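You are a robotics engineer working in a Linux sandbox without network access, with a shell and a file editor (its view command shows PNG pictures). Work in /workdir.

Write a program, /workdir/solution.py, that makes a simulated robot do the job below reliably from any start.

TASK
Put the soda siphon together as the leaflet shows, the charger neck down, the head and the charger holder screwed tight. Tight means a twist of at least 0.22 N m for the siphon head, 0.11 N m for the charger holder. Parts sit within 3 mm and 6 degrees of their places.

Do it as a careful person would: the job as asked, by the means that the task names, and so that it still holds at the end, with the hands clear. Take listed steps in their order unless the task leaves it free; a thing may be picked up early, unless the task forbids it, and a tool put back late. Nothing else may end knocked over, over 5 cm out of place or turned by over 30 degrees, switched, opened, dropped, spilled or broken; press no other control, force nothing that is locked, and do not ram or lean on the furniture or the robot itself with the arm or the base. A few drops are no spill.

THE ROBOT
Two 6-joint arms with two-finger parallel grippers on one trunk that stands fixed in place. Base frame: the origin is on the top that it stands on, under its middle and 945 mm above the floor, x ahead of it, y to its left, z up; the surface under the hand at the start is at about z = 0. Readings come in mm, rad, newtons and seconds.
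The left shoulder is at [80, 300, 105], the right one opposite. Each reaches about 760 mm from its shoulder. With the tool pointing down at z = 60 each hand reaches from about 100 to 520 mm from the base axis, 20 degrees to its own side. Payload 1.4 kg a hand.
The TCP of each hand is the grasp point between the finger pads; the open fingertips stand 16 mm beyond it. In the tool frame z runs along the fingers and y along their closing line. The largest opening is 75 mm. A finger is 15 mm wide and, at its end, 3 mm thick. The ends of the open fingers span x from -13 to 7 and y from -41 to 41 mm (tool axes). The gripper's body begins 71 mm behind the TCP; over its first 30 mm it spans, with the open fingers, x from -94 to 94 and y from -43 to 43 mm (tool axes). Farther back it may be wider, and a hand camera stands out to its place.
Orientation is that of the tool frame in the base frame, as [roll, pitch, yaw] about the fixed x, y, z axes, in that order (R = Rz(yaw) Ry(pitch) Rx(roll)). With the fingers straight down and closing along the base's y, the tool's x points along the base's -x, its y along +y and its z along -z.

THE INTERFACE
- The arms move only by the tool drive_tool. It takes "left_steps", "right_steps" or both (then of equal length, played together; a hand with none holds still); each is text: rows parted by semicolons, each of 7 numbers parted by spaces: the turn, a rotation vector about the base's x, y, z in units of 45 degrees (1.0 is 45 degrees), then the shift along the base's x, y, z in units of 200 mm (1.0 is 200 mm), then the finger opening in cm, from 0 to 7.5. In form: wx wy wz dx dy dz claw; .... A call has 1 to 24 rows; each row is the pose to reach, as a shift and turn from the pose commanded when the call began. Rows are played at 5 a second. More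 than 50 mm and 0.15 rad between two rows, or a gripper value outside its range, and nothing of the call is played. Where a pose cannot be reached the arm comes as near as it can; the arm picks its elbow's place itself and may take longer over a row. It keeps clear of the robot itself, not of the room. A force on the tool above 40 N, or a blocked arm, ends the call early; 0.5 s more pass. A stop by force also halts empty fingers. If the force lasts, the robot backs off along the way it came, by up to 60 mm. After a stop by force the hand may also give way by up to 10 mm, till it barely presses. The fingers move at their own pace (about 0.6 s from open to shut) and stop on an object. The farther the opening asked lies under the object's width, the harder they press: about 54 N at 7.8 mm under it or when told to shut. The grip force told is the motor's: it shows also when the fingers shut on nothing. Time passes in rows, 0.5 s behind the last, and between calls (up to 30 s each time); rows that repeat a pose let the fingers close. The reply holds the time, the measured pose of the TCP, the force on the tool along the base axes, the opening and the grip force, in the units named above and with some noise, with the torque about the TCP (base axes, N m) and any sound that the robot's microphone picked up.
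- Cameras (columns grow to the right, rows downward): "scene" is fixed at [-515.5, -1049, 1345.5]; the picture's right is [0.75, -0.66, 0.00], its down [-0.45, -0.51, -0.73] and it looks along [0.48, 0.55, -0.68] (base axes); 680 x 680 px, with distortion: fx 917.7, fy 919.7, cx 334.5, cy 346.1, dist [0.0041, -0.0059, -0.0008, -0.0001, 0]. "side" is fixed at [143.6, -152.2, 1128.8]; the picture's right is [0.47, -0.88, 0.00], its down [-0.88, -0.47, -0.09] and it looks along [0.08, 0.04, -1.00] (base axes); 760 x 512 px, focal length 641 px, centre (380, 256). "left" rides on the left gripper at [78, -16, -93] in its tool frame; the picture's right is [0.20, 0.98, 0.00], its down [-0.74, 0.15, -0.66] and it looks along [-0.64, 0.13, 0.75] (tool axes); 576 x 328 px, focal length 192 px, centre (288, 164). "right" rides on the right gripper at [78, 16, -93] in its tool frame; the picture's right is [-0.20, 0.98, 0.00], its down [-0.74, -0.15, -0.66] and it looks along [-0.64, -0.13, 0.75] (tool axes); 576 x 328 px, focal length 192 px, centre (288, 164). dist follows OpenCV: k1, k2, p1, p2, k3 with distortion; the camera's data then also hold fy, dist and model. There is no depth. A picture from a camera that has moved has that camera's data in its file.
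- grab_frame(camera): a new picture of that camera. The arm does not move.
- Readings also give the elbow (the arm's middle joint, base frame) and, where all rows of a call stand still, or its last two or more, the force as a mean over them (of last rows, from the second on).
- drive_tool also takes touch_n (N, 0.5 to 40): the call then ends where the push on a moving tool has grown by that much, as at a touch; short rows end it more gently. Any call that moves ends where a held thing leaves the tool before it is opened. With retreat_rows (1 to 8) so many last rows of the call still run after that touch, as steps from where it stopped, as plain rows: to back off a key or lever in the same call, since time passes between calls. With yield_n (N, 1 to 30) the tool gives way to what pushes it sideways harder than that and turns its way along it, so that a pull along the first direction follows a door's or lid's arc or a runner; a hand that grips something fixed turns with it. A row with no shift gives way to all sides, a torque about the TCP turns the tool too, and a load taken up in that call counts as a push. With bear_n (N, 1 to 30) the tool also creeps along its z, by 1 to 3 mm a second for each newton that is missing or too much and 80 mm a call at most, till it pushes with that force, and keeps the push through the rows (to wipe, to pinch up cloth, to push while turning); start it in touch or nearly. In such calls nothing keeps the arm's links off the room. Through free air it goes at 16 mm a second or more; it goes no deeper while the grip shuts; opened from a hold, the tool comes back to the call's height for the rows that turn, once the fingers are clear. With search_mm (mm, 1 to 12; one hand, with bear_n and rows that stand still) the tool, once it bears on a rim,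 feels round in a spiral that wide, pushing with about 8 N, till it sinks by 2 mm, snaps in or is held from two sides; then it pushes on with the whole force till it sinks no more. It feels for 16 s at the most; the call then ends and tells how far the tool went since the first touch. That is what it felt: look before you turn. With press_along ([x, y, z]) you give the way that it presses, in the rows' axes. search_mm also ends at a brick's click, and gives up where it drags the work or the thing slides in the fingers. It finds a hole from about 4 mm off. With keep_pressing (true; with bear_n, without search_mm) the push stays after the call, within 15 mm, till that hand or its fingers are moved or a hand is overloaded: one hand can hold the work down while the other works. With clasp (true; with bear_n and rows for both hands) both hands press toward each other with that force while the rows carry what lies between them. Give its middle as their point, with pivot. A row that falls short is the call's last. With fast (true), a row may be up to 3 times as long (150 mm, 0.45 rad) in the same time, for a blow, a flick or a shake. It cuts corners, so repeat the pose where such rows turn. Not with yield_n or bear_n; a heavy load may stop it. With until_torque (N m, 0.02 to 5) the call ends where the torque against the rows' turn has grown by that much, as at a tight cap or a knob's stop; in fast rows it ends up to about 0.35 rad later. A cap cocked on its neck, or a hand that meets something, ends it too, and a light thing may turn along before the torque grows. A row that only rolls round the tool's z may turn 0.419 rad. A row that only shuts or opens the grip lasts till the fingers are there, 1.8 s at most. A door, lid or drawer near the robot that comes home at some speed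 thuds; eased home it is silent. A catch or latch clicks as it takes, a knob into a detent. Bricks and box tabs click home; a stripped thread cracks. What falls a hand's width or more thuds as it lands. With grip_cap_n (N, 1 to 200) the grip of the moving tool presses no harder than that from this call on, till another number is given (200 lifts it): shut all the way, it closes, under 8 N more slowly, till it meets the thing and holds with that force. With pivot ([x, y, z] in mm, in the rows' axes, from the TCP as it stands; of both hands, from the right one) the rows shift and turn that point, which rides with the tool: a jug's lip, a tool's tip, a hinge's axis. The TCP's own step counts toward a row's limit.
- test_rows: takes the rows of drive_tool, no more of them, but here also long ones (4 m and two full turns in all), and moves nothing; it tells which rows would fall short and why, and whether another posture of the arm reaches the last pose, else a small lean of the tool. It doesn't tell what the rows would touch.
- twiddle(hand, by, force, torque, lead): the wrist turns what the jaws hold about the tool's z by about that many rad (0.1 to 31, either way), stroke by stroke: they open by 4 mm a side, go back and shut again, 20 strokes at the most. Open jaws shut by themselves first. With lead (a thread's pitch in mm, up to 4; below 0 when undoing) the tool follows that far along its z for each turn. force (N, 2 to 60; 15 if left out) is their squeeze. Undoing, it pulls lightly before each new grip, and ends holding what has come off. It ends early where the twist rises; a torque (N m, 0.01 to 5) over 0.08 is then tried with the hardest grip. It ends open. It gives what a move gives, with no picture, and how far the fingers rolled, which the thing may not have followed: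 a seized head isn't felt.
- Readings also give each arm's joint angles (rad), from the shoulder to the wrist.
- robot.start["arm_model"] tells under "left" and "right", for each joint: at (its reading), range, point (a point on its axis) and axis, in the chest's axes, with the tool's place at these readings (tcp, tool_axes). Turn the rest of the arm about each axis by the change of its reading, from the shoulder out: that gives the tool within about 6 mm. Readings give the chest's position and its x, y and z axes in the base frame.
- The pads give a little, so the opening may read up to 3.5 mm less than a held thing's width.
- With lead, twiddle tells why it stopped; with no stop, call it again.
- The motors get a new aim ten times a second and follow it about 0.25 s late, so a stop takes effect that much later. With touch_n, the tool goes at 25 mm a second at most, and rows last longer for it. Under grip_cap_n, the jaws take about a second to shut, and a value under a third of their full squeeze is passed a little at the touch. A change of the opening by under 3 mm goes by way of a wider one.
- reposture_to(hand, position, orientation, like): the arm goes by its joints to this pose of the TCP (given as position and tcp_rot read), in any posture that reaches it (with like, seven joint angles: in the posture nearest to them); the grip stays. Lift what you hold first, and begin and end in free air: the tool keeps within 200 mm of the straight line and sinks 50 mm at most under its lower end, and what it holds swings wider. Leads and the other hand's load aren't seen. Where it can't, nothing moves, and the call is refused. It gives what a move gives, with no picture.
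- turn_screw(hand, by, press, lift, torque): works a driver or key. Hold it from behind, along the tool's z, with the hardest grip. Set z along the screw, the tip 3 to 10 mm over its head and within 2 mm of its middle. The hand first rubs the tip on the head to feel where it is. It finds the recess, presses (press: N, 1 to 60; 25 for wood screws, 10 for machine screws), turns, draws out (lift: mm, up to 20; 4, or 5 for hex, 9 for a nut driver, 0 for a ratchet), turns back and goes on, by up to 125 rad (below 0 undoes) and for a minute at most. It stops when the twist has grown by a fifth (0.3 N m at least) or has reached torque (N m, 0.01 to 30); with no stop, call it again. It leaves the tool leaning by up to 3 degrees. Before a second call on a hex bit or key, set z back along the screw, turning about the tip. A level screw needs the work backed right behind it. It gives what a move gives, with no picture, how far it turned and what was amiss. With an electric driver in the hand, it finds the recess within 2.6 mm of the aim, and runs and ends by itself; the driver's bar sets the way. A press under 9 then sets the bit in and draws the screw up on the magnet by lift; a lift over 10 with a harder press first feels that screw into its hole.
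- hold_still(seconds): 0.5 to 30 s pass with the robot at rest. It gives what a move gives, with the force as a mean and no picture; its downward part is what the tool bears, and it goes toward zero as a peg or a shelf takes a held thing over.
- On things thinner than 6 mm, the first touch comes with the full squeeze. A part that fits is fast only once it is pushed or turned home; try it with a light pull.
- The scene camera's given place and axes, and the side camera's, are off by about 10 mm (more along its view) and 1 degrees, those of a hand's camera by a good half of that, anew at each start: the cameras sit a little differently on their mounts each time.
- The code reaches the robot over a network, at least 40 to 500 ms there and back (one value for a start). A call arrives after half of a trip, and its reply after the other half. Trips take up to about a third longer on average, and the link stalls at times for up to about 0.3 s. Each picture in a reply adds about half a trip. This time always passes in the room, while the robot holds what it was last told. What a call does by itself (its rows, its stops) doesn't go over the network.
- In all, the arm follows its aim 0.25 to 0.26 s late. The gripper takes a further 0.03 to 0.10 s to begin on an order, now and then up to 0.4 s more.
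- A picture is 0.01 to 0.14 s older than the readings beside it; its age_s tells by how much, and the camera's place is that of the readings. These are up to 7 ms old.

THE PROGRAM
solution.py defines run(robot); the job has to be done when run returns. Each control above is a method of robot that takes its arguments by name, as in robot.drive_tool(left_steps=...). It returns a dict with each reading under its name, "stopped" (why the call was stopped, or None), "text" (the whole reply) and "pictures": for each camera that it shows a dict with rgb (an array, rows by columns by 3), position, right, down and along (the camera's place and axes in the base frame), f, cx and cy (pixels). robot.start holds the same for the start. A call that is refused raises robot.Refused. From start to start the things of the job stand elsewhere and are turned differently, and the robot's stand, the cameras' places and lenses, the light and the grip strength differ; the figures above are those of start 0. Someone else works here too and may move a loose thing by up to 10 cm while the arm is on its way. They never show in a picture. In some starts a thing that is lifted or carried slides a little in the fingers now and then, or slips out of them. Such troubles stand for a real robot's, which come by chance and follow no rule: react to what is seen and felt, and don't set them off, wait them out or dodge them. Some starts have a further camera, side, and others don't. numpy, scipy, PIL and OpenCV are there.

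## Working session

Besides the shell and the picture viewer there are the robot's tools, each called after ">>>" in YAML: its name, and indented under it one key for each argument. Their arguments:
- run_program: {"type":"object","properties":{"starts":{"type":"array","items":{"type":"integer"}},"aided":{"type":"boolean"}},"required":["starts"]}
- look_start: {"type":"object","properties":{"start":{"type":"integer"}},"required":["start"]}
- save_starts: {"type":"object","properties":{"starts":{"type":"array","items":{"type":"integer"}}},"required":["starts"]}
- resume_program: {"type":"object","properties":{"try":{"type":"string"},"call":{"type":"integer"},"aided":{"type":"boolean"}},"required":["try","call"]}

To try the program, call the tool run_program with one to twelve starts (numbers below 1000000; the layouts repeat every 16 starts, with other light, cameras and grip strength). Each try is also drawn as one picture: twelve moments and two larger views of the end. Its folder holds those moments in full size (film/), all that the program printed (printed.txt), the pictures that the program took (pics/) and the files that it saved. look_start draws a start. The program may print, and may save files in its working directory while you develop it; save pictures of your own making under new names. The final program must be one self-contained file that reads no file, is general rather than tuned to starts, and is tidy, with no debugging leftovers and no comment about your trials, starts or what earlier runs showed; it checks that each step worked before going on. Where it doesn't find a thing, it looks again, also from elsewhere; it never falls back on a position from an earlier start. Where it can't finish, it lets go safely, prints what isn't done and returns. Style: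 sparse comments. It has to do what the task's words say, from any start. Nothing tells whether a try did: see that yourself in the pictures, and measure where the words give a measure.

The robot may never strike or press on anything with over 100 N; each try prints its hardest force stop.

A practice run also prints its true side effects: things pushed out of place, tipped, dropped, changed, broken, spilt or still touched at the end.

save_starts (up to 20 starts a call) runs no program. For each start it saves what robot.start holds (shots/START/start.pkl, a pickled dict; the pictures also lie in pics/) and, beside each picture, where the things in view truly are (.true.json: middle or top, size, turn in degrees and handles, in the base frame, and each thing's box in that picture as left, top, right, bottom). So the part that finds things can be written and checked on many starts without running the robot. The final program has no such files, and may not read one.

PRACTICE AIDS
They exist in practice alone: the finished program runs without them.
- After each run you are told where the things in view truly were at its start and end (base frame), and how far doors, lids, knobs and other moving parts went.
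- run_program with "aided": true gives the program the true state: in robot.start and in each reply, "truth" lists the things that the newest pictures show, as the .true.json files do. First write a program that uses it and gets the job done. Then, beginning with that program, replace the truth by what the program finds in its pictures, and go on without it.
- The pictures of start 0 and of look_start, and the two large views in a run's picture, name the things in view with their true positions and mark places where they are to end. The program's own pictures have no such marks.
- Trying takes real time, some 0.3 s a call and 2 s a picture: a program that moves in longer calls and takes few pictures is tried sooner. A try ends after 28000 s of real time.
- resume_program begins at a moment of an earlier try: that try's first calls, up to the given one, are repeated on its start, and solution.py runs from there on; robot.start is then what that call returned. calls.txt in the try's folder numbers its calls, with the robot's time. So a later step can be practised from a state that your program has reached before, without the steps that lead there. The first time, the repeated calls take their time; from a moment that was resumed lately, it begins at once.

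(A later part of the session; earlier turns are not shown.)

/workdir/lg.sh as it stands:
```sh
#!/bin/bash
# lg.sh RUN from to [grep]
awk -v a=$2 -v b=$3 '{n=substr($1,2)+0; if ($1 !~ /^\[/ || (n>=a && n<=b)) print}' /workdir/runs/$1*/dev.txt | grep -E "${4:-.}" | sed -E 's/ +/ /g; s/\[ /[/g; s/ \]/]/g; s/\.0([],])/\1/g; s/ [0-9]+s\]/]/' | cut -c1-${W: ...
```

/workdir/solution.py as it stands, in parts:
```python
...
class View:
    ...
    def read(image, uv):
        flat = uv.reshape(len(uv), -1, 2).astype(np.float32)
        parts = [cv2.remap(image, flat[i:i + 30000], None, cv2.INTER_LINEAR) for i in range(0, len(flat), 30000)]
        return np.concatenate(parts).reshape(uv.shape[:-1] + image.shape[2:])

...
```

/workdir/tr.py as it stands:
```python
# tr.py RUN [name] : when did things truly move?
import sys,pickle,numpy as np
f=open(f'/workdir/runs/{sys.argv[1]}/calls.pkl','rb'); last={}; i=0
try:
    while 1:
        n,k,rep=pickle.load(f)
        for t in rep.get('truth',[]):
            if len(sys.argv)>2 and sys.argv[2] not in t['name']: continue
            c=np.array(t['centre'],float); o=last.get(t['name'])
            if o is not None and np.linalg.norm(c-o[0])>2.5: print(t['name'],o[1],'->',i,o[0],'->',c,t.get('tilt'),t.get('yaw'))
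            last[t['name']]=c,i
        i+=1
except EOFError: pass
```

>>> run_program:
  starts: [218,219,220,221,222,223,224,225,226,227]
  aided: true

```text
start 218: the program ran to its end; ended at 786 s after 455 calls; force stops 0; side effects: none; picture: runs/019_start218/film.png
truly, at the start (base frame, mm): siphon bottle middle [261.0, 61.0, 90.0], turned -7.0 degrees; measuring sleeve middle [235.0, 206.0, 30.0], turned -28.0 degrees; riser tube middle [140.0, 171.0, 91.0], turned -105.0 degrees; gas charger middle [127.0, 123.0, 68.0], turned -105.0 degrees; siphon head middle [190.0, -81.0, 32.0], turned -73.0 degrees; charger holder middle [171.0, -256.0, 33.0], turned -90.0 degrees; leaflet middle [440.0, -178.0, 133.0], turned -93.0 degrees; parts block middle [140.0, 171.0, 26.0], turned -105.0 degrees; napkin caddy middle [625.0, 365.0, -59.0], turned -90.0 degrees; short straw middle [606.0, 525.0, -52.0], turned -75.0 degrees; short straw middle [624.0, 526.0, -51.0], turned -82.0 degrees; short straw middle [613.0, 541.0, -51.0], turned -62.0 degrees; short straw middle [632.0, 526.0, -50.0], turned -51.0 degrees; short straw middle [610.0, 550.0, -51.0], turned -52.0 degrees; short straw middle [618.0, 549.0, -52.0], turned -81.0 degrees; glass jar middle [763.0, 343.0, 10.0], turned -70.0 degrees
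truly, at the end (base frame, mm): siphon bottle middle [263.0, 60.0, 90.0], turned -14.0 degrees; measuring sleeve middle [263.0, 61.0, 159.0], turned -18.0 degrees; riser tube middle [262.0, 61.0, 114.0], turned -133.0 degrees; gas charger middle [263.0, 60.0, 249.0], turned -130.0 degrees; siphon head middle [262.0, 63.0, 203.0], turned -86.0 degrees; charger holder middle [263.0, 60.0, 257.0], turned -61.0 degrees; leaflet middle [440.0, -178.0, 133.0], turned -93.0 degrees; parts block middle [140.0, 171.0, 26.0], turned -105.0 degrees
The measuring sleeve is in place.
The riser tube is in place.
The siphon head is in place.
The charger is in place.
The charger holder is in place.

start 219: the program ran to its end; ended at 1147 s after 585 calls; force stops 0; side effects: none; picture: runs/019_start219/film.png
truly, at the start (base frame, mm): siphon bottle middle [279.0, 202.0, 90.0], turned 16.0 degrees; measuring sleeve middle [336.0, 440.0, 30.0], turned 167.0 degrees; riser tube middle [442.0, 248.0, 91.0], turned -69.0 degrees; gas charger middle [460.0, 201.0, 68.0], turned -69.0 degrees; siphon head middle [164.0, -176.0, 32.0], turned 47.0 degrees; charger holder middle [280.0, 112.0, 33.0], turned 158.0 degrees; parts block middle [443.0, 248.0, 26.0], turned -69.0 degrees; leaflet middle [553.0, -101.0, 133.0], turned -89.0 degrees; round tray middle [270.0, -550.0, 12.0], turned -90.0 degrees
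truly, at the end (base frame, mm): siphon bottle middle [329.0, 13.0, 90.0], turned -2.0 degrees; measuring sleeve middle [329.0, 13.0, 159.0], turned 89.0 degrees; riser tube middle [328.0, 13.0, 114.0], turned -101.0 degrees; gas charger middle [329.0, 13.0, 249.0], turned -102.0 degrees; siphon head middle [327.0, 11.0, 203.0], turned 51.0 degrees; charger holder middle [329.0, 13.0, 257.0], turned 120.0 degrees; parts block middle [442.0, 248.0, 26.0], turned -69.0 degrees; round tray middle [270.0, -550.0, 12.0], turned -90.0 degrees; leaflet middle [553.0, -101.0, 133.0], turned -89.0 degrees
Working on the measuring sleeve: the bottle slipped out of the left hand.
The measuring sleeve is in place.
The riser tube is in place.
Working on the siphon head: the siphon head slipped out of the left hand.
The siphon head is in place.
The charger is in place.
The charger holder is in place.

start 220: the program ran to its end; ended at 944 s after 516 calls; force stops 0; side effects: none; picture: runs/019_start220/film.png
truly, at the start (base frame, mm): siphon bottle middle [329.0, 188.0, 90.0], turned 175.0 degrees; measuring sleeve middle [197.0, 359.0, 30.0], turned -82.0 degrees; riser tube middle [355.0, 365.0, 91.0], turned -93.0 degrees; gas charger middle [353.0, 315.0, 68.0], turned -93.0 degrees; siphon head middle [148.0, -113.0, 32.0], turned 35.0 degrees; charger holder middle [199.0, 103.0, 33.0], turned -47.0 degrees; parts block middle [355.0, 365.0, 26.0], turned -93.0 degrees; leaflet middle [531.0, -137.0, 133.0], turned -94.0 degrees; round tray middle [270.0, -550.0, 12.0], turned -90.0 degrees; napkin caddy middle [725.0, 515.0, -59.0], turned -90.0 degrees
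truly, at the end (base frame, mm): siphon bottle middle [334.0, -4.0, 90.0], turned 149.0 degrees; measuring sleeve middle [334.0, -3.0, 159.0], turned 177.0 degrees; riser tube middle [334.0, -3.0, 114.0], turned -152.0 degrees; gas charger middle [334.0, -4.0, 249.0], turned -145.0 degrees; siphon head middle [332.0, -6.0, 203.0], turned 53.0 degrees; charger holder middle [334.0, -4.0, 257.0], turned -70.0 degrees; parts block middle [355.0, 365.0, 26.0], turned -93.0 degrees; round tray middle [270.0, -550.0, 12.0], turned -90.0 degrees; leaflet middle [531.0, -137.0, 133.0], turned -94.0 degrees
The measuring sleeve is in place.
The riser tube is in place.
The siphon head is in place.
The charger is in place.
The charger holder is in place.

start 221: the program ran to its end; ended at 838 s after 568 calls; force stops 0; side effects: none; picture: runs/019_start221/film.png
truly, at the start (base frame, mm): siphon bottle middle [139.0, 177.0, 90.0], turned -149.0 degrees; measuring sleeve middle [279.0, 100.0, 30.0], turned 178.0 degrees; riser tube middle [316.0, 295.0, 91.0], turned -86.0 degrees; gas charger middle [318.0, 243.0, 68.0], turned -85.0 degrees; siphon head middle [234.0, -90.0, 32.0], turned -166.0 degrees; charger holder middle [194.0, 47.0, 33.0], turned 46.0 degrees; parts block middle [314.0, 293.0, 26.0], turned -85.0 degrees; leaflet middle [460.0, -186.0, 133.0], turned -82.0 degrees; napkin caddy middle [675.0, 415.0, -59.0], turned -90.0 degrees; round tray middle [220.0, -650.0, 12.0], turned -90.0 degrees; glass jar middle [813.0, 393.0, 10.0], turned -70.0 degrees
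truly, at the end (base frame, mm): siphon bottle middle [365.0, 119.0, 90.0], turned -175.0 degrees; measuring sleeve middle [365.0, 119.0, 159.0], turned 153.0 degrees; riser tube middle [365.0, 119.0, 114.0], turned -116.0 degrees; gas charger middle [365.0, 119.0, 249.0], turned -113.0 degrees; siphon head middle [368.0, 120.0, 203.0], turned -162.0 degrees; charger holder middle [365.0, 119.0, 257.0], turned 42.0 degrees; parts block middle [314.0, 293.0, 26.0], turned -85.0 degrees; leaflet middle [460.0, -186.0, 133.0], turned -82.0 degrees; round tray middle [220.0, -650.0, 12.0], turned -90.0 degrees
The measuring sleeve is in place.
The riser tube is in place.
The siphon head is in place.
The charger is in place.
The charger holder is in place.

start 222: the program ran to its end; ended at 857 s after 568 calls; force stops 0; side effects: none; picture: runs/019_start222/film.png
truly, at the start (base frame, mm): siphon bottle middle [433.0, 202.0, 90.0], turned -71.0 degrees; measuring sleeve middle [228.0, 205.0, 30.0], turned -43.0 degrees; riser tube middle [289.0, 384.0, 91.0], turned -80.0 degrees; gas charger middle [298.0, 335.0, 68.0], turned -80.0 degrees; siphon head middle [219.0, -81.0, 32.0], turned -22.0 degrees; charger holder middle [330.0, 206.0, 33.0], turned 120.0 degrees; parts block middle [289.0, 384.0, 26.0], turned -80.0 degrees; leaflet middle [515.0, -86.0, 133.0], turned -91.0 degrees; round tray middle [270.0, -550.0, 12.0], turned -90.0 degrees; napkin caddy middle [725.0, 515.0, -59.0], turned -90.0 degrees
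truly, at the end (base frame, mm): siphon bottle middle [341.0, 1.0, 90.0], turned -93.0 degrees; measuring sleeve middle [342.0, 0.0, 159.0], turned -90.0 degrees; riser tube middle [342.0, 0.0, 114.0], turned -161.0 degrees; gas charger middle [341.0, 1.0, 249.0], turned -158.0 degrees; siphon head middle [338.0, 2.0, 203.0], turned -18.0 degrees; charger holder middle [341.0, 1.0, 257.0], turned 60.0 degrees; parts block middle [289.0, 384.0, 26.0], turned -80.0 degrees; round tray middle [270.0, -550.0, 12.0], turned -90.0 degrees; leaflet middle [515.0, -86.0, 133.0], turned -91.0 degrees
The measuring sleeve is in place.
The riser tube is in place.
The siphon head is in place.
The charger is in place.
The charger holder is in place.

start 223: the program ran to its end; ended at 886 s after 463 calls; force stops 0; side effects: none; picture: runs/019_start223/film.png
truly, at the start (base frame, mm): siphon bottle middle [222.0, 10.0, 90.0], turned -1.0 degrees; measuring sleeve middle [460.0, 42.0, 30.0], turned -35.0 degrees; riser tube middle [246.0, 167.0, 91.0], turned -88.0 degrees; gas charger middle [248.0, 117.0, 68.0], turned -88.0 degrees; siphon head middle [183.0, -190.0, 32.0], turned -41.0 degrees; charger holder middle [309.0, -3.0, 33.0], turned 121.0 degrees; leaflet middle [517.0, -338.0, 133.0], turned -89.0 degrees; parts block middle [246.0, 167.0, 26.0], turned -88.0 degrees; napkin caddy middle [725.0, 315.0, -59.0], turned -90.0 degrees; short straw middle [706.0, 475.0, -52.0], turned -75.0 degrees; short straw middle [713.0, 491.0, -51.0], turned -62.0 degrees; short straw middle [724.0, 476.0, -51.0], turned -82.0 degrees; short straw middle [710.0, 500.0, -51.0], turned -52.0 degrees; short straw middle [732.0, 476.0, -50.0],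 turned -51.0 degrees; short straw middle [726.0, 519.0, -53.0], turned -68.0 degrees
truly, at the end (base frame, mm): siphon bottle middle [224.0, 13.0, 90.0], turned -5.0 degrees; measuring sleeve middle [224.0, 13.0, 159.0], turned -67.0 degrees; riser tube middle [225.0, 14.0, 114.0], turned -112.0 degrees; gas charger middle [224.0, 13.0, 249.0], turned -94.0 degrees; siphon head middle [223.0, 16.0, 203.0], turned -71.0 degrees; charger holder middle [224.0, 13.0, 257.0], turned 60.0 degrees; leaflet middle [517.0, -338.0, 133.0], turned -89.0 degrees; parts block middle [246.0, 167.0, 26.0], turned -88.0 degrees
The measuring sleeve is in place.
The riser tube is in place.
Working on the siphon head: the siphon head slipped out of the left hand.
The siphon head is in place.
The charger is in place.
The charger holder is in place.

start 224: the program ran to its end; ended at 1020 s after 498 calls; force stops 0; side effects: none; picture: runs/019_start224/film.png
truly, at the start (base frame, mm): siphon bottle middle [287.0, -187.0, 90.0], turned 32.0 degrees; measuring sleeve middle [199.0, 26.0, 31.0], turned -115.0 degrees; riser tube middle [249.0, 29.0, 91.0], turned -118.0 degrees; gas charger middle [226.0, -15.0, 68.0], turned -118.0 degrees; siphon head middle [394.0, 27.0, 32.0], turned 107.0 degrees; charger holder middle [141.0, -56.0, 33.0], turned 86.0 degrees; leaflet middle [558.0, -302.0, 133.0], turned -91.0 degrees; parts block middle [249.0, 29.0, 26.0], turned -118.0 degrees; napkin caddy middle [725.0, 315.0, -59.0], turned -90.0 degrees
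truly, at the end (base frame, mm): siphon bottle middle [322.0, -73.0, 90.0], turned 44.0 degrees; measuring sleeve middle [322.0, -74.0, 159.0], turned -133.0 degrees; riser tube middle [321.0, -74.0, 114.0], turned -137.0 degrees; gas charger middle [322.0, -74.0, 249.0], turned -125.0 degrees; siphon head middle [322.0, -77.0, 203.0], turned 91.0 degrees; charger holder middle [322.0, -73.0, 257.0], turned 124.0 degrees; leaflet middle [558.0, -302.0, 133.0], turned -91.0 degrees; parts block middle [249.0, 29.0, 26.0], turned -118.0 degrees
The measuring sleeve is in place.
The riser tube is in place.
The siphon head is in place.
The charger is in place.
The charger holder is in place.

start 225: the program ran to its end; ended at 881 s after 524 calls; force stops 0; side effects: none; picture: runs/019_start225/film.png
truly, at the start (base frame, mm): siphon bottle middle [6.0, 130.0, 90.0], turned -87.0 degrees; measuring sleeve middle [309.0, -39.0, 30.0], turned -86.0 degrees; riser tube middle [203.0, 228.0, 91.0], turned -63.0 degrees; gas charger middle [226.0, 184.0, 68.0], turned -63.0 degrees; siphon head middle [133.0, 32.0, 32.0], turned 121.0 degrees; charger holder middle [271.0, -132.0, 33.0], turned 146.0 degrees; leaflet middle [444.0, -222.0, 133.0], turned -89.0 degrees; parts block middle [203.0, 228.0, 26.0], turned -63.0 degrees; napkin caddy middle [625.0, 415.0, -59.0], turned -90.0 degrees; round tray middle [170.0, -650.0, 12.0], turned -90.0 degrees; glass jar middle [763.0, 393.0, 10.0], turned -70.0 degrees; short straw middle [613.0, 591.0, -51.0], turned -62.0 degrees; short straw middle [610.0, 600.0, -51.0], turned -52.0 degrees
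truly, at the end (base frame, mm): siphon bottle middle [345.0, 106.0, 90.0], turned -163.0 degrees; measuring sleeve middle [345.0, 105.0, 159.0], turned -119.0 degrees; riser tube middle [345.0, 104.0, 114.0], turned -78.0 degrees; gas charger middle [345.0, 105.0, 249.0], turned -90.0 degrees; siphon head middle [348.0, 103.0, 203.0], turned 137.0 degrees; charger holder middle [345.0, 106.0, 257.0], turned 171.0 degrees; leaflet middle [444.0, -222.0, 133.0], turned -89.0 degrees; parts block middle [203.0, 228.0, 26.0], turned -63.0 degrees
The measuring sleeve is in place.
The riser tube is in place.
The siphon head is in place.
The charger is in place.
The charger holder is in place.

start 226: the program ran to its end; ended at 756 s after 438 calls; force stops 0; side effects: none; picture: runs/019_start226/film.png
truly, at the start (base frame, mm): siphon bottle middle [238.0, -36.0, 90.0], turned -53.0 degrees; measuring sleeve middle [291.0, 232.0, 30.0], turned 17.0 degrees; riser tube middle [209.0, 149.0, 91.0], turned -77.0 degrees; gas charger middle [221.0, 101.0, 68.0], turned -77.0 degrees; siphon head middle [376.0, -100.0, 32.0], turned 8.0 degrees; charger holder middle [299.0, -319.0, 33.0], turned 35.0 degrees; leaflet middle [550.0, -340.0, 133.0], turned -89.0 degrees; parts block middle [209.0, 149.0, 26.0], turned -77.0 degrees; napkin caddy middle [725.0, 315.0, -59.0], turned -90.0 degrees; short straw middle [706.0, 475.0, -52.0], turned -75.0 degrees; short straw middle [713.0, 491.0, -51.0], turned -62.0 degrees; short straw middle [724.0, 476.0, -51.0], turned -82.0 degrees; short straw middle [710.0, 500.0, -51.0], turned -52.0 degrees; short straw middle [732.0, 476.0, -50.0], turned -51.0 degrees; short straw middle [726.0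, 519.0, -53.0], turned -68.0 degrees
truly, at the end (base frame, mm): siphon bottle middle [237.0, -38.0, 90.0], turned -56.0 degrees; measuring sleeve middle [236.0, -37.0, 159.0], turned 5.0 degrees; riser tube middle [236.0, -37.0, 114.0], turned -107.0 degrees; gas charger middle [237.0, -38.0, 249.0], turned -95.0 degrees; siphon head middle [234.0, -38.0, 203.0], turned 7.0 degrees; charger holder middle [237.0, -38.0, 257.0], turned 134.0 degrees; parts block middle [209.0, 149.0, 26.0], turned -77.0 degrees; leaflet middle [550.0, -340.0, 133.0], turned -89.0 degrees
The measuring sleeve is in place.
The riser tube is in place.
The siphon head is in place.
The charger is in place.
The charger holder is in place.

start 227: the program ran to its end; ended at 890 s after 433 calls; force stops 0; side effects: none; picture: runs/019_start227/film.png
truly, at the start (base frame, mm): siphon bottle middle [293.0, -20.0, 90.0], turned -53.0 degrees; measuring sleeve middle [106.0, -37.0, 30.0], turned -32.0 degrees; riser tube middle [259.0, 168.0, 91.0], turned -70.0 degrees; gas charger middle [276.0, 121.0, 68.0], turned -70.0 degrees; siphon head middle [256.0, -189.0, 32.0], turned 67.0 degrees; charger holder middle [256.0, -316.0, 33.0], turned 59.0 degrees; leaflet middle [479.0, -330.0, 133.0], turned -84.0 degrees; parts block middle [259.0, 168.0, 26.0], turned -70.0 degrees; napkin caddy middle [675.0, 315.0, -59.0], turned -90.0 degrees; glass jar middle [813.0, 293.0, 10.0], turned -70.0 degrees
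truly, at the end (base frame, mm): siphon bottle middle [294.0, -21.0, 90.0], turned -53.0 degrees; measuring sleeve middle [294.0, -20.0, 159.0], turned -113.0 degrees; riser tube middle [295.0, -20.0, 114.0], turned -107.0 degrees; gas charger middle [294.0, -21.0, 249.0], turned -85.0 degrees; siphon head middle [294.0, -24.0, 203.0], turned 91.0 degrees; charger holder middle [294.0, -21.0, 257.0], turned 154.0 degrees; leaflet middle [479.0, -330.0, 133.0], turned -84.0 degrees; parts block middle [259.0, 168.0, 26.0], turned -70.0 degrees
The measuring sleeve is in place.
The riser tube is in place.
The siphon head is in place.
The charger is in place.
The charger holder is in place.
```

```bash
cd /workdir; grep -E "TROUBLE|END|SND|STOP" runs/019_*/dev.txt | sed 's/runs.019_start//; s/dev.txt://' | cut -c1-260; for d in runs/019_*; do echo $d $(awk '/>> snug/{s=1;n=0} s&&/drive/{ if ($0 ~ /drive . 4 d/) {n++; match($0,/Tz [-0-9.]+ [-0-9.]+/); p=l; l=substr($0,RSTART+3,RLENGTH-3)} } s&&/>> seated/{printf "[n=%d: %s -> %s] ",n,p,l; s=0}' $d/dev.txt); done
```

```text
218/[455 2381s] END t=786 cpu=186
219/[46 329s] TROUBLE pick the bottle slipped out of the left hand
219/[47 333s] drive l 2 d [-6.3  2.2 -4.9] w2  P [279.9 212.9 202. ] F [-0.5  0.3 -0.5] Tz -0.03 0.03 g 0.1 40.1 STOP stopped in row 2 (left hand): the held thing left the tool; the commanded pose is now the measured one 
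219/[262 1440s] drive l 5 d [-0.8  0.6 39.4] w0  P [ 185.9 -147.4   96.2] F [-0.9  1.5 -1. ] Tz 0.03 -0.01 g 0.0 17.3 STOP stopped in row 5 (left hand): the held thing left the tool; the commanded pose is now the measured one 
219/[262 1440s] TROUBLE pick the siphon head slipped out of the left hand
219/[263 1441s] drive l 1 d [0. 0. 0.] w0  P [ 184.8 -147.8   96.5] F [ 0.2 -0.8 -0.3] Tz 0.0 -0.03 g 0.0 18.2 STOP stopped in row 1 (left hand): the held thing left the tool; the commanded pose is now the measured one 
219/[585 2937s] END t=1147 cpu=359
220/[516 2570s] END t=943 cpu=207
221/[568 2412s] END t=838 cpu=212
222/[568 2570s] END t=857 cpu=229
223/[154 767s] drive l 5 d [-0.6  0.3 38.7] w0  P [ 176.2 -187.3  103.8] F [ 0.7 -0.2 -0.4] Tz 0.02 0.0 g 0.3 41.6 STOP stopped in row 5 (left hand): the held thing left the tool; the commanded pose is now the measured one 
223/[154 767s] TROUBLE pick the siphon head slipped out of the left hand
223/[463 2349s] END t=886 cpu=190
224/[498 2717s] END t=1020 cpu=209
225/[524 2518s] END t=881 cpu=207
226/[438 2195s] END t=756 cpu=173
227/[433 2427s] END t=890 cpu=182
runs/019_start218 [n=18: 0.27 -0.2 -> 0.42 -0.32] [n=7: 0.41 -0.3 -> 0.46 -0.35]
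runs/019_start219 [n=10: 0.29 -0.26 -> 0.47 -0.48] [n=6: 0.19 -0.07 -> 0.54 -0.54]
runs/019_start220 [n=11: 0.32 -0.34 -> 0.44 -0.34] [n=6: 0.35 -0.31 -> 0.44 -0.39]
runs/019_start221 [n=6: 0.1 -0.1 -> 0.66 -0.38] [n=7: 0.2 -0.13 -> 0.52 -0.37]
runs/019_start222 [n=11: 0.45 -0.35 -> 0.51 -0.41] [n=5: 0.11 -0.08 -> 0.52 -0.56]
runs/019_start223 [n=11: 0.37 -0.43 -> 0.27 -0.32] [n=7: 0.27 -0.31 -> 0.36 -0.38]
runs/019_start224 [n=8: 0.23 -0.21 -> 0.47 -0.49] [n=9: 0.37 -0.29 -> 0.48 -0.28]
runs/019_start225 [n=13: 0.08 -0.05 -> 0.34 -0.3] [n=8: 0.2 -0.18 -> 0.59 -0.47]
runs/019_start226 [n=9: 0.43 -0.38 -> 0.5 -0.35] [n=4: 0.16 -0.12 -> 0.38 -0.42]
runs/019_start227 [n=13: 0.3 -0.21 -> 0.39 -0.27] [n=7: 0.15 -0.13 -> 0.46 -0.42]
```

View /workdir/runs/019_start219/film.png

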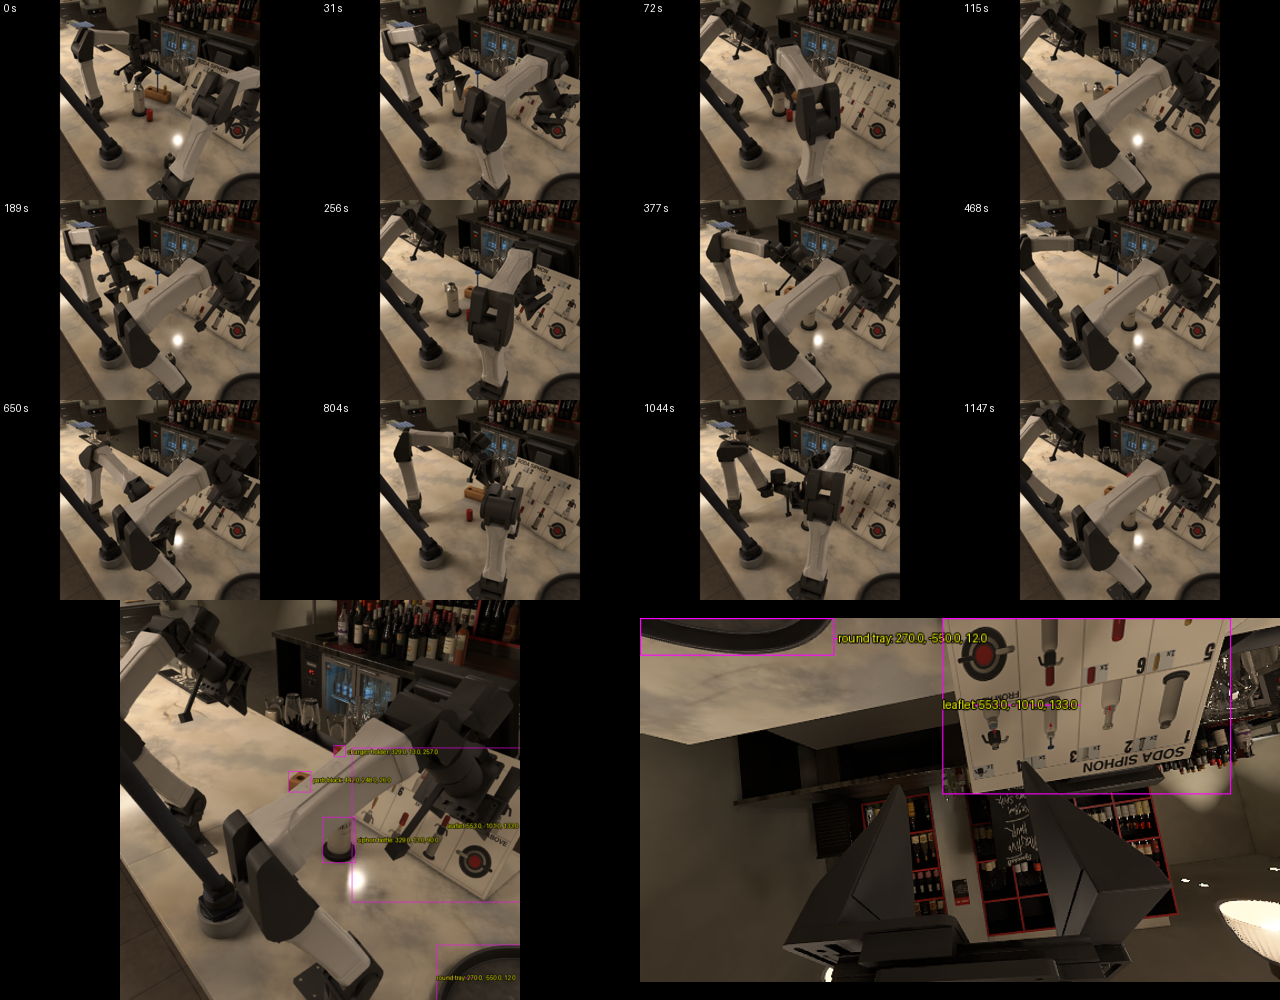

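```bash
cd /workdir && python3 tr.py 019_start219 bottle | head -20; W=200 ./lg.sh 019_start219 36 130 ">>|<<|TROU" | head -50; for r in 223 225 227 218; do echo == $r; awk '/>> snug/{s++} s==1&&/drive/{print} s==1&&/>> seated/{exit}' runs/019_start$r/dev.txt | sed -E 's/ +/ /g; s/ d \[.*\] w/ w/; s/P \[[^]]*\]//' | cut -c1-130; done
```

```text
siphon bottle 45 -> 46 [279. 202.  90.] -> [251. 217.  90.] 0 17.0
siphon bottle 94 -> 95 [251. 216.  90.] -> [230. 227. 101.] 4 17.0
siphon bottle 95 -> 96 [230. 227. 101.] -> [247. 220. 118.] 1 17.0
siphon bottle 97 -> 98 [247. 220. 118.] -> [171. 147. 133.] 2 -16.0
siphon bottle 98 -> 99 [171. 147. 133.] -> [172.  38. 120.] 2 -18.0
siphon bottle 99 -> 100 [172.  38. 120.] -> [326.  13. 113.] 2 -5.0
siphon bottle 101 -> 102 [325.  13. 113.] -> [325.  12.  95.] 2 -5.0
siphon bottle 106 -> 107 [325.  12.  97.] -> [326.  12.  91.] 1 -5.0
[46] TROUBLE pick the bottle slipped out of the left hand
[46] >> mount sleeve True t=130
[50] >> locate bottle t=136
[82] << find ()
[82] >> pick left bottle 183/50 az-22 t=341
[82] >> approach left bottle 183/50 az-22 t=341
[97] >> put_down left [335. 0. 0.] [0. 0. 1.] t=365
[110] >> let_go left t=384
[113] << let_go bottle
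[115] >> pick left sleeve 56/50 az22 t=392
[115] >> approach left sleeve 56/50 az22 t=392
[126] >> insert left t=406
[129] >> post left () t=412
== 223
[273 1506s] drive l 4 w1 {'grip_cap_n': 200}  F [-0.7 0.7 0.2] Tz 0.0 -0.03 g 23.8 54.4 
[274 1514s] drive l 4 w8  F [-0.2 1.7 1.1] Tz -0.04 0.03 g 23.8 53.7 
[275 1521s] drive l 4 w10  F [-1.5 0.9 0.6] Tz 0.03 -0.07 g 23.8 54.2 
[276 1527s] drive l 4 w10  F [-1. 1.2 1.8] Tz 0.06 -0.06 g 23.7 53.7 
[277 1534s] drive l 4 w10  F [-0.9 1.5 0.7] Tz 0.13 -0.05 g 23.7 54.4 
[278 1539s] drive l 4 w10  F [-0.7 1.6 2.4] Tz 0.09 -0.14 g 23.7 53.9 
[279 1543s] drive l 4 w10  F [-2. 1.8 -0.8] Tz 0.3 -0.27 g 23.7 54.0 
[280 1550s] drive l 4 w5  F [-1.4 1.5 -1.2] Tz 0.32 -0.4 g 23.7 53.1 
[281 1555s] drive l 4 w3  F [-1.9 2.6 0.5] Tz 0.33 -0.35 g 23.8 54.1 
[282 1561s] drive l 4 w3  F [-0.6 2.4 -0.6] Tz 0.37 -0.43 g 23.7 54.2 
[283 1566s] drive l 4 w3  F [-0.1 1.3 -1.1] Tz 0.27 -0.32 g 23.8 53.8 
[284 1570s] drive l 2 w3  F [-1. 1.8 -0.6] Tz 0.05 -0.11 g 23.8 54.3 
[285 1574s] drive l 2 w0  F [-1. -0.2 -0.4] Tz 0.05 0.0 g 52.5 0.0 
[286 1579s] drive l 3 w0  F [-0.6 -0.2 -2.6] Tz 0.02 -0.01 g 52.5 0.2 
[287 1582s] drive r 1 w1  F [1.1 1.7 0.5] Tz 0.03 0.01 g 57.9 32.4 
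[288 1584s] drive r 2 w0  F [-0.1 -0.8 0.5] Tz -0.02 0.01 g 74.7 0.1 
[289 1587s] drive r 3 w0  F [ 0.7 1.7 -0.4] Tz -0.01 0.04 g 74.7 0.0 
== 225
[308 1667s] drive l 4 w0 {'grip_cap_n': 200}  F [ 0.4 1.1 -1.7] Tz 0.01 0.0 g 23.1 50.1 
[309 1675s] drive l 4 w8  F [ 0.6 -0.8 1. ] Tz 0.06 0.01 g 23.1 50.0 
[310 1682s] drive l 4 w10  F [-0.1 0.4 0. ] Tz 0.07 -0.03 g 23.1 49.9 
[311 1690s] drive l 4 w10  F [1. 0.2 1.1] Tz 0.1 -0.04 g 23.1 50.0 
[312 1696s] drive l 4 w10  F [ 1.3 -0.4 1.1] Tz 0.08 -0.05 g 23.1 49.9 
[313 1701s] drive l 4 w10  F [ 1. -1.3 -0.8] Tz 0.2 -0.07 g 23.1 49.9 
[314 1707s] drive l 4 w10  F [-0.6 -0.5 -0.1] Tz 0.25 -0.24 g 23.1 49.4 
[315 1713s] drive l 4 w6  F [ 0.3 -1.9 -0.9] Tz 0.49 -0.39 g 23.5 50.4 
[316 1718s] drive l 4 w3  F [ 1. -1.8 0.7] Tz 0.37 -0.3 g 23.8 49.8 
[317 1722s] drive l 4 w3  F [-1.3 -1.9 -1. ] Tz 0.34 -0.28 g 23.8 50.1 
[318 1727s] drive l 4 w4  F [-0.4 -2.1 -2.1] Tz 0.25 -0.22 g 23.5 50.0 
[319 1735s] drive l 7 w75 {'fast': True}  F [-0.6 1.5 -0.9] Tz 0.01 -0.08 g 52.5 0.1 
[321 1743s] drive l 4 w0 {'grip_cap_n': 200}  F [0.5 1.4 0.6] Tz 0.08 -0.05 g 23.5 50.5 
[322 1749s] drive l 4 w8  F [ 0. -0.7 2. ] Tz 0.34 -0.3 g 23.6 50.4 
[323 1752s] drive l 2 w2  F [-0.4 -0.7 1.4] Tz 0.11 -0.15 g 23.6 50.5 
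[324 1756s] drive l 2 w0  F [-0.1 -0.9 0.3] Tz 0.06 0.02 g 52.8 0.0 
[325 1760s] drive l 3 w1  F [ 0.1 -0.2 -0.6] Tz -0.05 0.01 g 52.8 0.1 
[326 1762s] drive r 1 w0  F [0.4 0.7 0.3] Tz -0.02 -0.02 g 56.1 39.0 
[327 1764s] drive r 2 w0  F [-0.5 0.3 0.7] Tz 0.03 -0.05 g 75.0 0.0 
[328 1765s] drive r 3 w0  F [ 1. 0.6 -0.7] Tz 0.05 -0.04 g 75.0 0.1 
== 227
[254 1547s] drive r 4 w0 {'grip_cap_n': 200}  F [-0.5 1.1 0.8] Tz 0.04 -0.03 g 23.4 50.0 
[255 1555s] drive r 4 w8  F [ 1.3 -0.4 2.9] Tz 0.02 0.0 g 23.4 50.0 
[256 1564s] drive r 4 w10  F [-0.7 0.7 2.7] Tz 0.07 -0.05 g 23.4 49.7 
[257 1572s] drive r 4 w10  F [0.2 1. 1.8] Tz 0.09 -0.04 g 23.4 50.1 
[258 1580s] drive r 4 w10  F [-0.1 0.2 2.3] Tz 0.1 -0.08 g 23.4 49.9 
[259 1587s] drive r 4 w10  F [0.1 0.3 2. ] Tz 0.31 -0.27 g 23.5 50.0 
[260 1593s] drive r 4 w5  F [ 0.7 -0.1 2.1] Tz 0.37 -0.3 g 23.4 50.1 
[261 1600s] drive r 4 w3  F [ 0.8 -1.6 0.7] Tz 0.44 -0.31 g 23.9 50.4 
[262 1606s] drive r 4 w3  F [ 0.6 -1.1 -0.6] Tz 0.33 -0.22 g 23.9 49.8 
[263 1612s] drive r 4 w5  F [-0.5 -1.3 0.7] Tz 0.24 -0.21 g 23.9 50.0 
[264 1618s] drive r 4 w7  F [-0.3 -2. 0.1] Tz 0.2 -0.21 g 23.6 50.7 
[265 1626s] drive r 4 w8  F [-1. -1.4 1.3] Tz 0.3 -0.21 g 23.2 50.2 
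[266 1632s] drive r 4 w6  F [-0.5 -1.3 1. ] Tz 0.39 -0.27 g 23.4 49.8 
[267 1637s] drive r 2 w3  F [ 0.3 -0.2 -0.2] Tz 0.07 -0.16 g 23.4 49.8 
[268 1641s] drive r 2 w0  F [-0.6 -0.5 -0.1] Tz -0.01 -0.05 g 52.5 0.0 
[269 1646s] drive r 3 w0  F [-0.8 -1.1 -1.2] Tz 0.01 -0.07 g 52.5 0.1 
[270 1650s] drive l 1 w1  F [ 1.3 -0.7 0.2] Tz -0.02 0.03 g 56.8 38.7 
[271 1653s] drive l 2 w0  F [-0.2 -1.9 1.3] Tz 0.0 0.02 g 74.6 0.1 
[272 1656s] drive l 3 w1  F [ 0. -1.5 -0.9] Tz -0.01 0.01 g 74.6 0.1 
== 218
[241 1435s] drive l 4 w0 {'grip_cap_n': 200}  F [ 0.7 0.4 -0.3] Tz -0.02 0.04 g 23.4 50.4 
[242 1443s] drive l 4 w8  F [-0.1 -1.2 1.5] Tz 0.03 0.03 g 23.4 49.8 
[243 1450s] drive l 4 w10  F [-0.6 -0.6 0. ] Tz -0.03 0.03 g 23.4 49.8 
[244 1457s] drive l 4 w10  F [ 0.1 -0.5 0.7] Tz 0.03 -0.05 g 23.4 50.0 
[245 1464s] drive l 4 w10  F [ 0.5 -2.1 3.5] Tz 0.07 -0.06 g 23.4 50.3 
[246 1468s] drive l 4 w10  F [ 0.3 -0.2 1. ] Tz 0.09 -0.09 g 23.4 50.1 
[247 1475s] drive l 4 w10  F [-0.4 0.6 0.2] Tz 0.22 -0.01 g 23.3 50.1 
[248 1481s] drive l 4 w10  F [-1.1 -2.1 -0.8] Tz 0.35 -0.25 g 23.4 50.4 
[249 1488s] drive l 4 w5  F [-1.2 -0.8 -0.8] Tz 0.38 -0.35 g 23.6 49.8 
[250 1498s] drive l 4 w3  F [-0.4 -0.6 -0.5] Tz 0.27 -0.24 g 23.8 50.4 
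[251 1505s] drive l 4 w6  F [-0.9 -0.6 -0.3] Tz 0.23 -0.2 g 23.8 49.9 
[252 1514s] drive l 8 w82 {'fast': True}  F [ 0.5 1.3 -0.2] Tz -0.01 -0.06 g 52.6 0.3 
[254 1525s] drive l 4 w0 {'grip_cap_n': 200}  F [ 1. 0.2 -0.1] Tz -0.04 0.07 g 23.4 50.2 
[255 1532s] drive l 4 w8  F [-0.3 -0.9 1.2] Tz 0.28 -0.21 g 23.4 50.5 
[256 1538s] drive l 4 w7  F [-0.1 -0.4 1. ] Tz 0.33 -0.27 g 23.7 50.0 
[257 1543s] drive l 4 w5  F [-1.1 -0.7 1. ] Tz 0.23 -0.17 g 23.9 49.6 
[258 1548s] drive l 4 w8  F [-0.5 -1.5 1.4] Tz 0.25 -0.21 g 23.7 49.9 
[259 1554s] drive l 4 w7  F [-1.3 -0.5 2.5] Tz 0.27 -0.2 g 23.5 49.9 
[260 1559s] drive l 4 w7  F [-1.9 0.2 -0.5] Tz 0.42 -0.32 g 23.6 50.1 
[261 1563s] drive l 2 w3  F [0.2 0.1 0.2] Tz 0.09 -0.09 g 23.6 50.2 
[262 1566s] drive l 2 w0  F [ 0.3 0.1 -0.4] Tz 0.03 0.0 g 52.3 0.0 
[263 1571s] drive l 3 w0  F [ 0.8 1. -2. ] Tz -0.02 0.0 g 52.3 0.1 
[264 1574s] drive r 1 w0  F [ 0.8 0. -0.3] Tz 0.03 -0.01 g 56.0 34.1 
[265 1576s] drive r 2 w0  F [-0.9 0.7 -0.3] Tz 0.01 -0.03 g 75.1 0.1 
[266 1577s] drive r 3 w0  F [ 0.1 0.4 -1. ] Tz 0.02 -0.04 g 75.1 0.0 
```

```bash
cd /workdir && for f in src/[a-z]_*.py; do python3 - "$f" <<'E'
import sys
f=sys.argv[1]; s=open(f).read().rstrip('\n')+'\n'
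open(f,'w').write(s+('' if f.endswith('g_job.py') else '\n\n'))
E
done; cat src/[a-z]_*.py > solution.py; awk 'length>120{print FILENAME": "FNR": "length": "$0}' src/*.py; wc solution.py; python3 - <<'E'
import ast,re,collections
src=open('/workdir/solution.py').read(); t=ast.parse(src)
names=collections.Counter(re.findall(r'[A-Za-z_]\w*',src))
for n in ast.walk(t):
    if isinstance(n,(ast.FunctionDef,ast.ClassDef)) and names[n.name]<2: print('unused',n.name)
    if isinstance(n,ast.Name) and isinstance(n.ctx,ast.Store) and names[n.id]<2: print('unused var',n.id)
    if isinstance(n,ast.Attribute) and isinstance(n.ctx,ast.Store) and names[n.attr]<2: print('unused attr',n.attr)
    if isinstance(n,ast.alias) and names[n.asname or n.name]<2: print('unused import',n.name)
for f in ast.walk(t):
    if isinstance(f,ast.FunctionDef):
        loads={n.id for n in ast.walk(f) if isinstance(n,ast.Name) and isinstance(n.ctx,ast.Load)}
        for n in ast.walk(f):
            if isinstance(n,ast.Name) and isinstance(n.ctx,ast.Store) and n.id not in loads and n.id!='_': print(f.name,'local',n.id)
        for a in f.args.args:
            if a.arg not in loads and a.arg!='self': print(f.name,'arg',a.arg)
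E
```

```text
src/b_vision.py: 318: 121:     tint = sliding_window_view(tint, (tile, tile))[corners[:, 1], corners[:, 0]].swapaxes(1, 2).reshape(len(corners), -1)
src/c_world.py: 280: 122:             self.belief.loosen(part, shift * np.array([1, 1, 0.1]), lean * np.array([0.1, 0.1, 1]), part.shape.height / 2)
src/d_motion.py: 140: 121:         """Joint angles of a short way that keeps well clear: above loose things, but with the bottle upright and low."""
src/e_search.py: 40: 123:                 rests += [(rests[0][0], unit(UP + 0.35 * ahead), rests[0][2]) for ahead in level(np.arange(8) * np.pi / 4)]
src/e_search.py: 51: 121:             shot.sights[part] = [s for s in sights if not fallen or min(stand.gap(s.pivot) for stand in self.stands) > 4]
src/f_handle.py: 50: 123:             down = turn([0, np.sign(tilt) * np.arcsin(axis[2]), 0]) @ unit(across(UP, Grip.on(shape, force, z, tilt).axis))
src/f_handle.py: 119: 123:         merit *= 1 + 0.005 * np.minimum(gap, 40) + 0.4 * np.minimum(room, 0.4) - 0.04 * np.abs(q[0, ok, 5]) - stretch / 900
src/f_handle.py: 269: 132:         p = across(middle, UP) + UP * ((0.75 * part.shape.height if part.axis[2] < -0.9 else 4) - tip_height(0 * UP, R, 0))[:, None]
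src/f_handle.py: 280: 130:                 q, room = arm.solve(np.array([start + 70 * UP, start + 30 * UP, start, (start + end) / 2, end, end + 70 * UP]), R)
src/f_handle.py: 282: 133:                 gap = np.minimum(self.gaps(arm, q[:3, ok], 0).min((0, 2)), self.gaps(arm, q[3:, ok], 0, touching=[part]).min((0, 2)))
src/f_handle.py: 322: 122:             merit, first, pose = self.detour(part, takes, puts) if move.merit < GOOD and detours < 2 else (-1, None, None)
src/g_job.py: 190: 123:             if norm(across(p + R @ part.p - part.at(0), UP)) < 0.7 and norm(part.pose()[1] - self.bottle.axis) < 1.5 * DEG:
src/g_job.py: 246: 125:                                                 lambda ray: 2 * ray[:, 2] + unlike(ray, rays), part, self.bottle), FULL_OPEN)
src/g_job.py: 316: 121:                 self.play(arm, self.ring(arm, part, arc, arc.start - angle - step * np.array([0.5, 1, 1, 1]), 1), keep=1)
 2060 12656 98431 solution.py
unused run
gap arg hull
```

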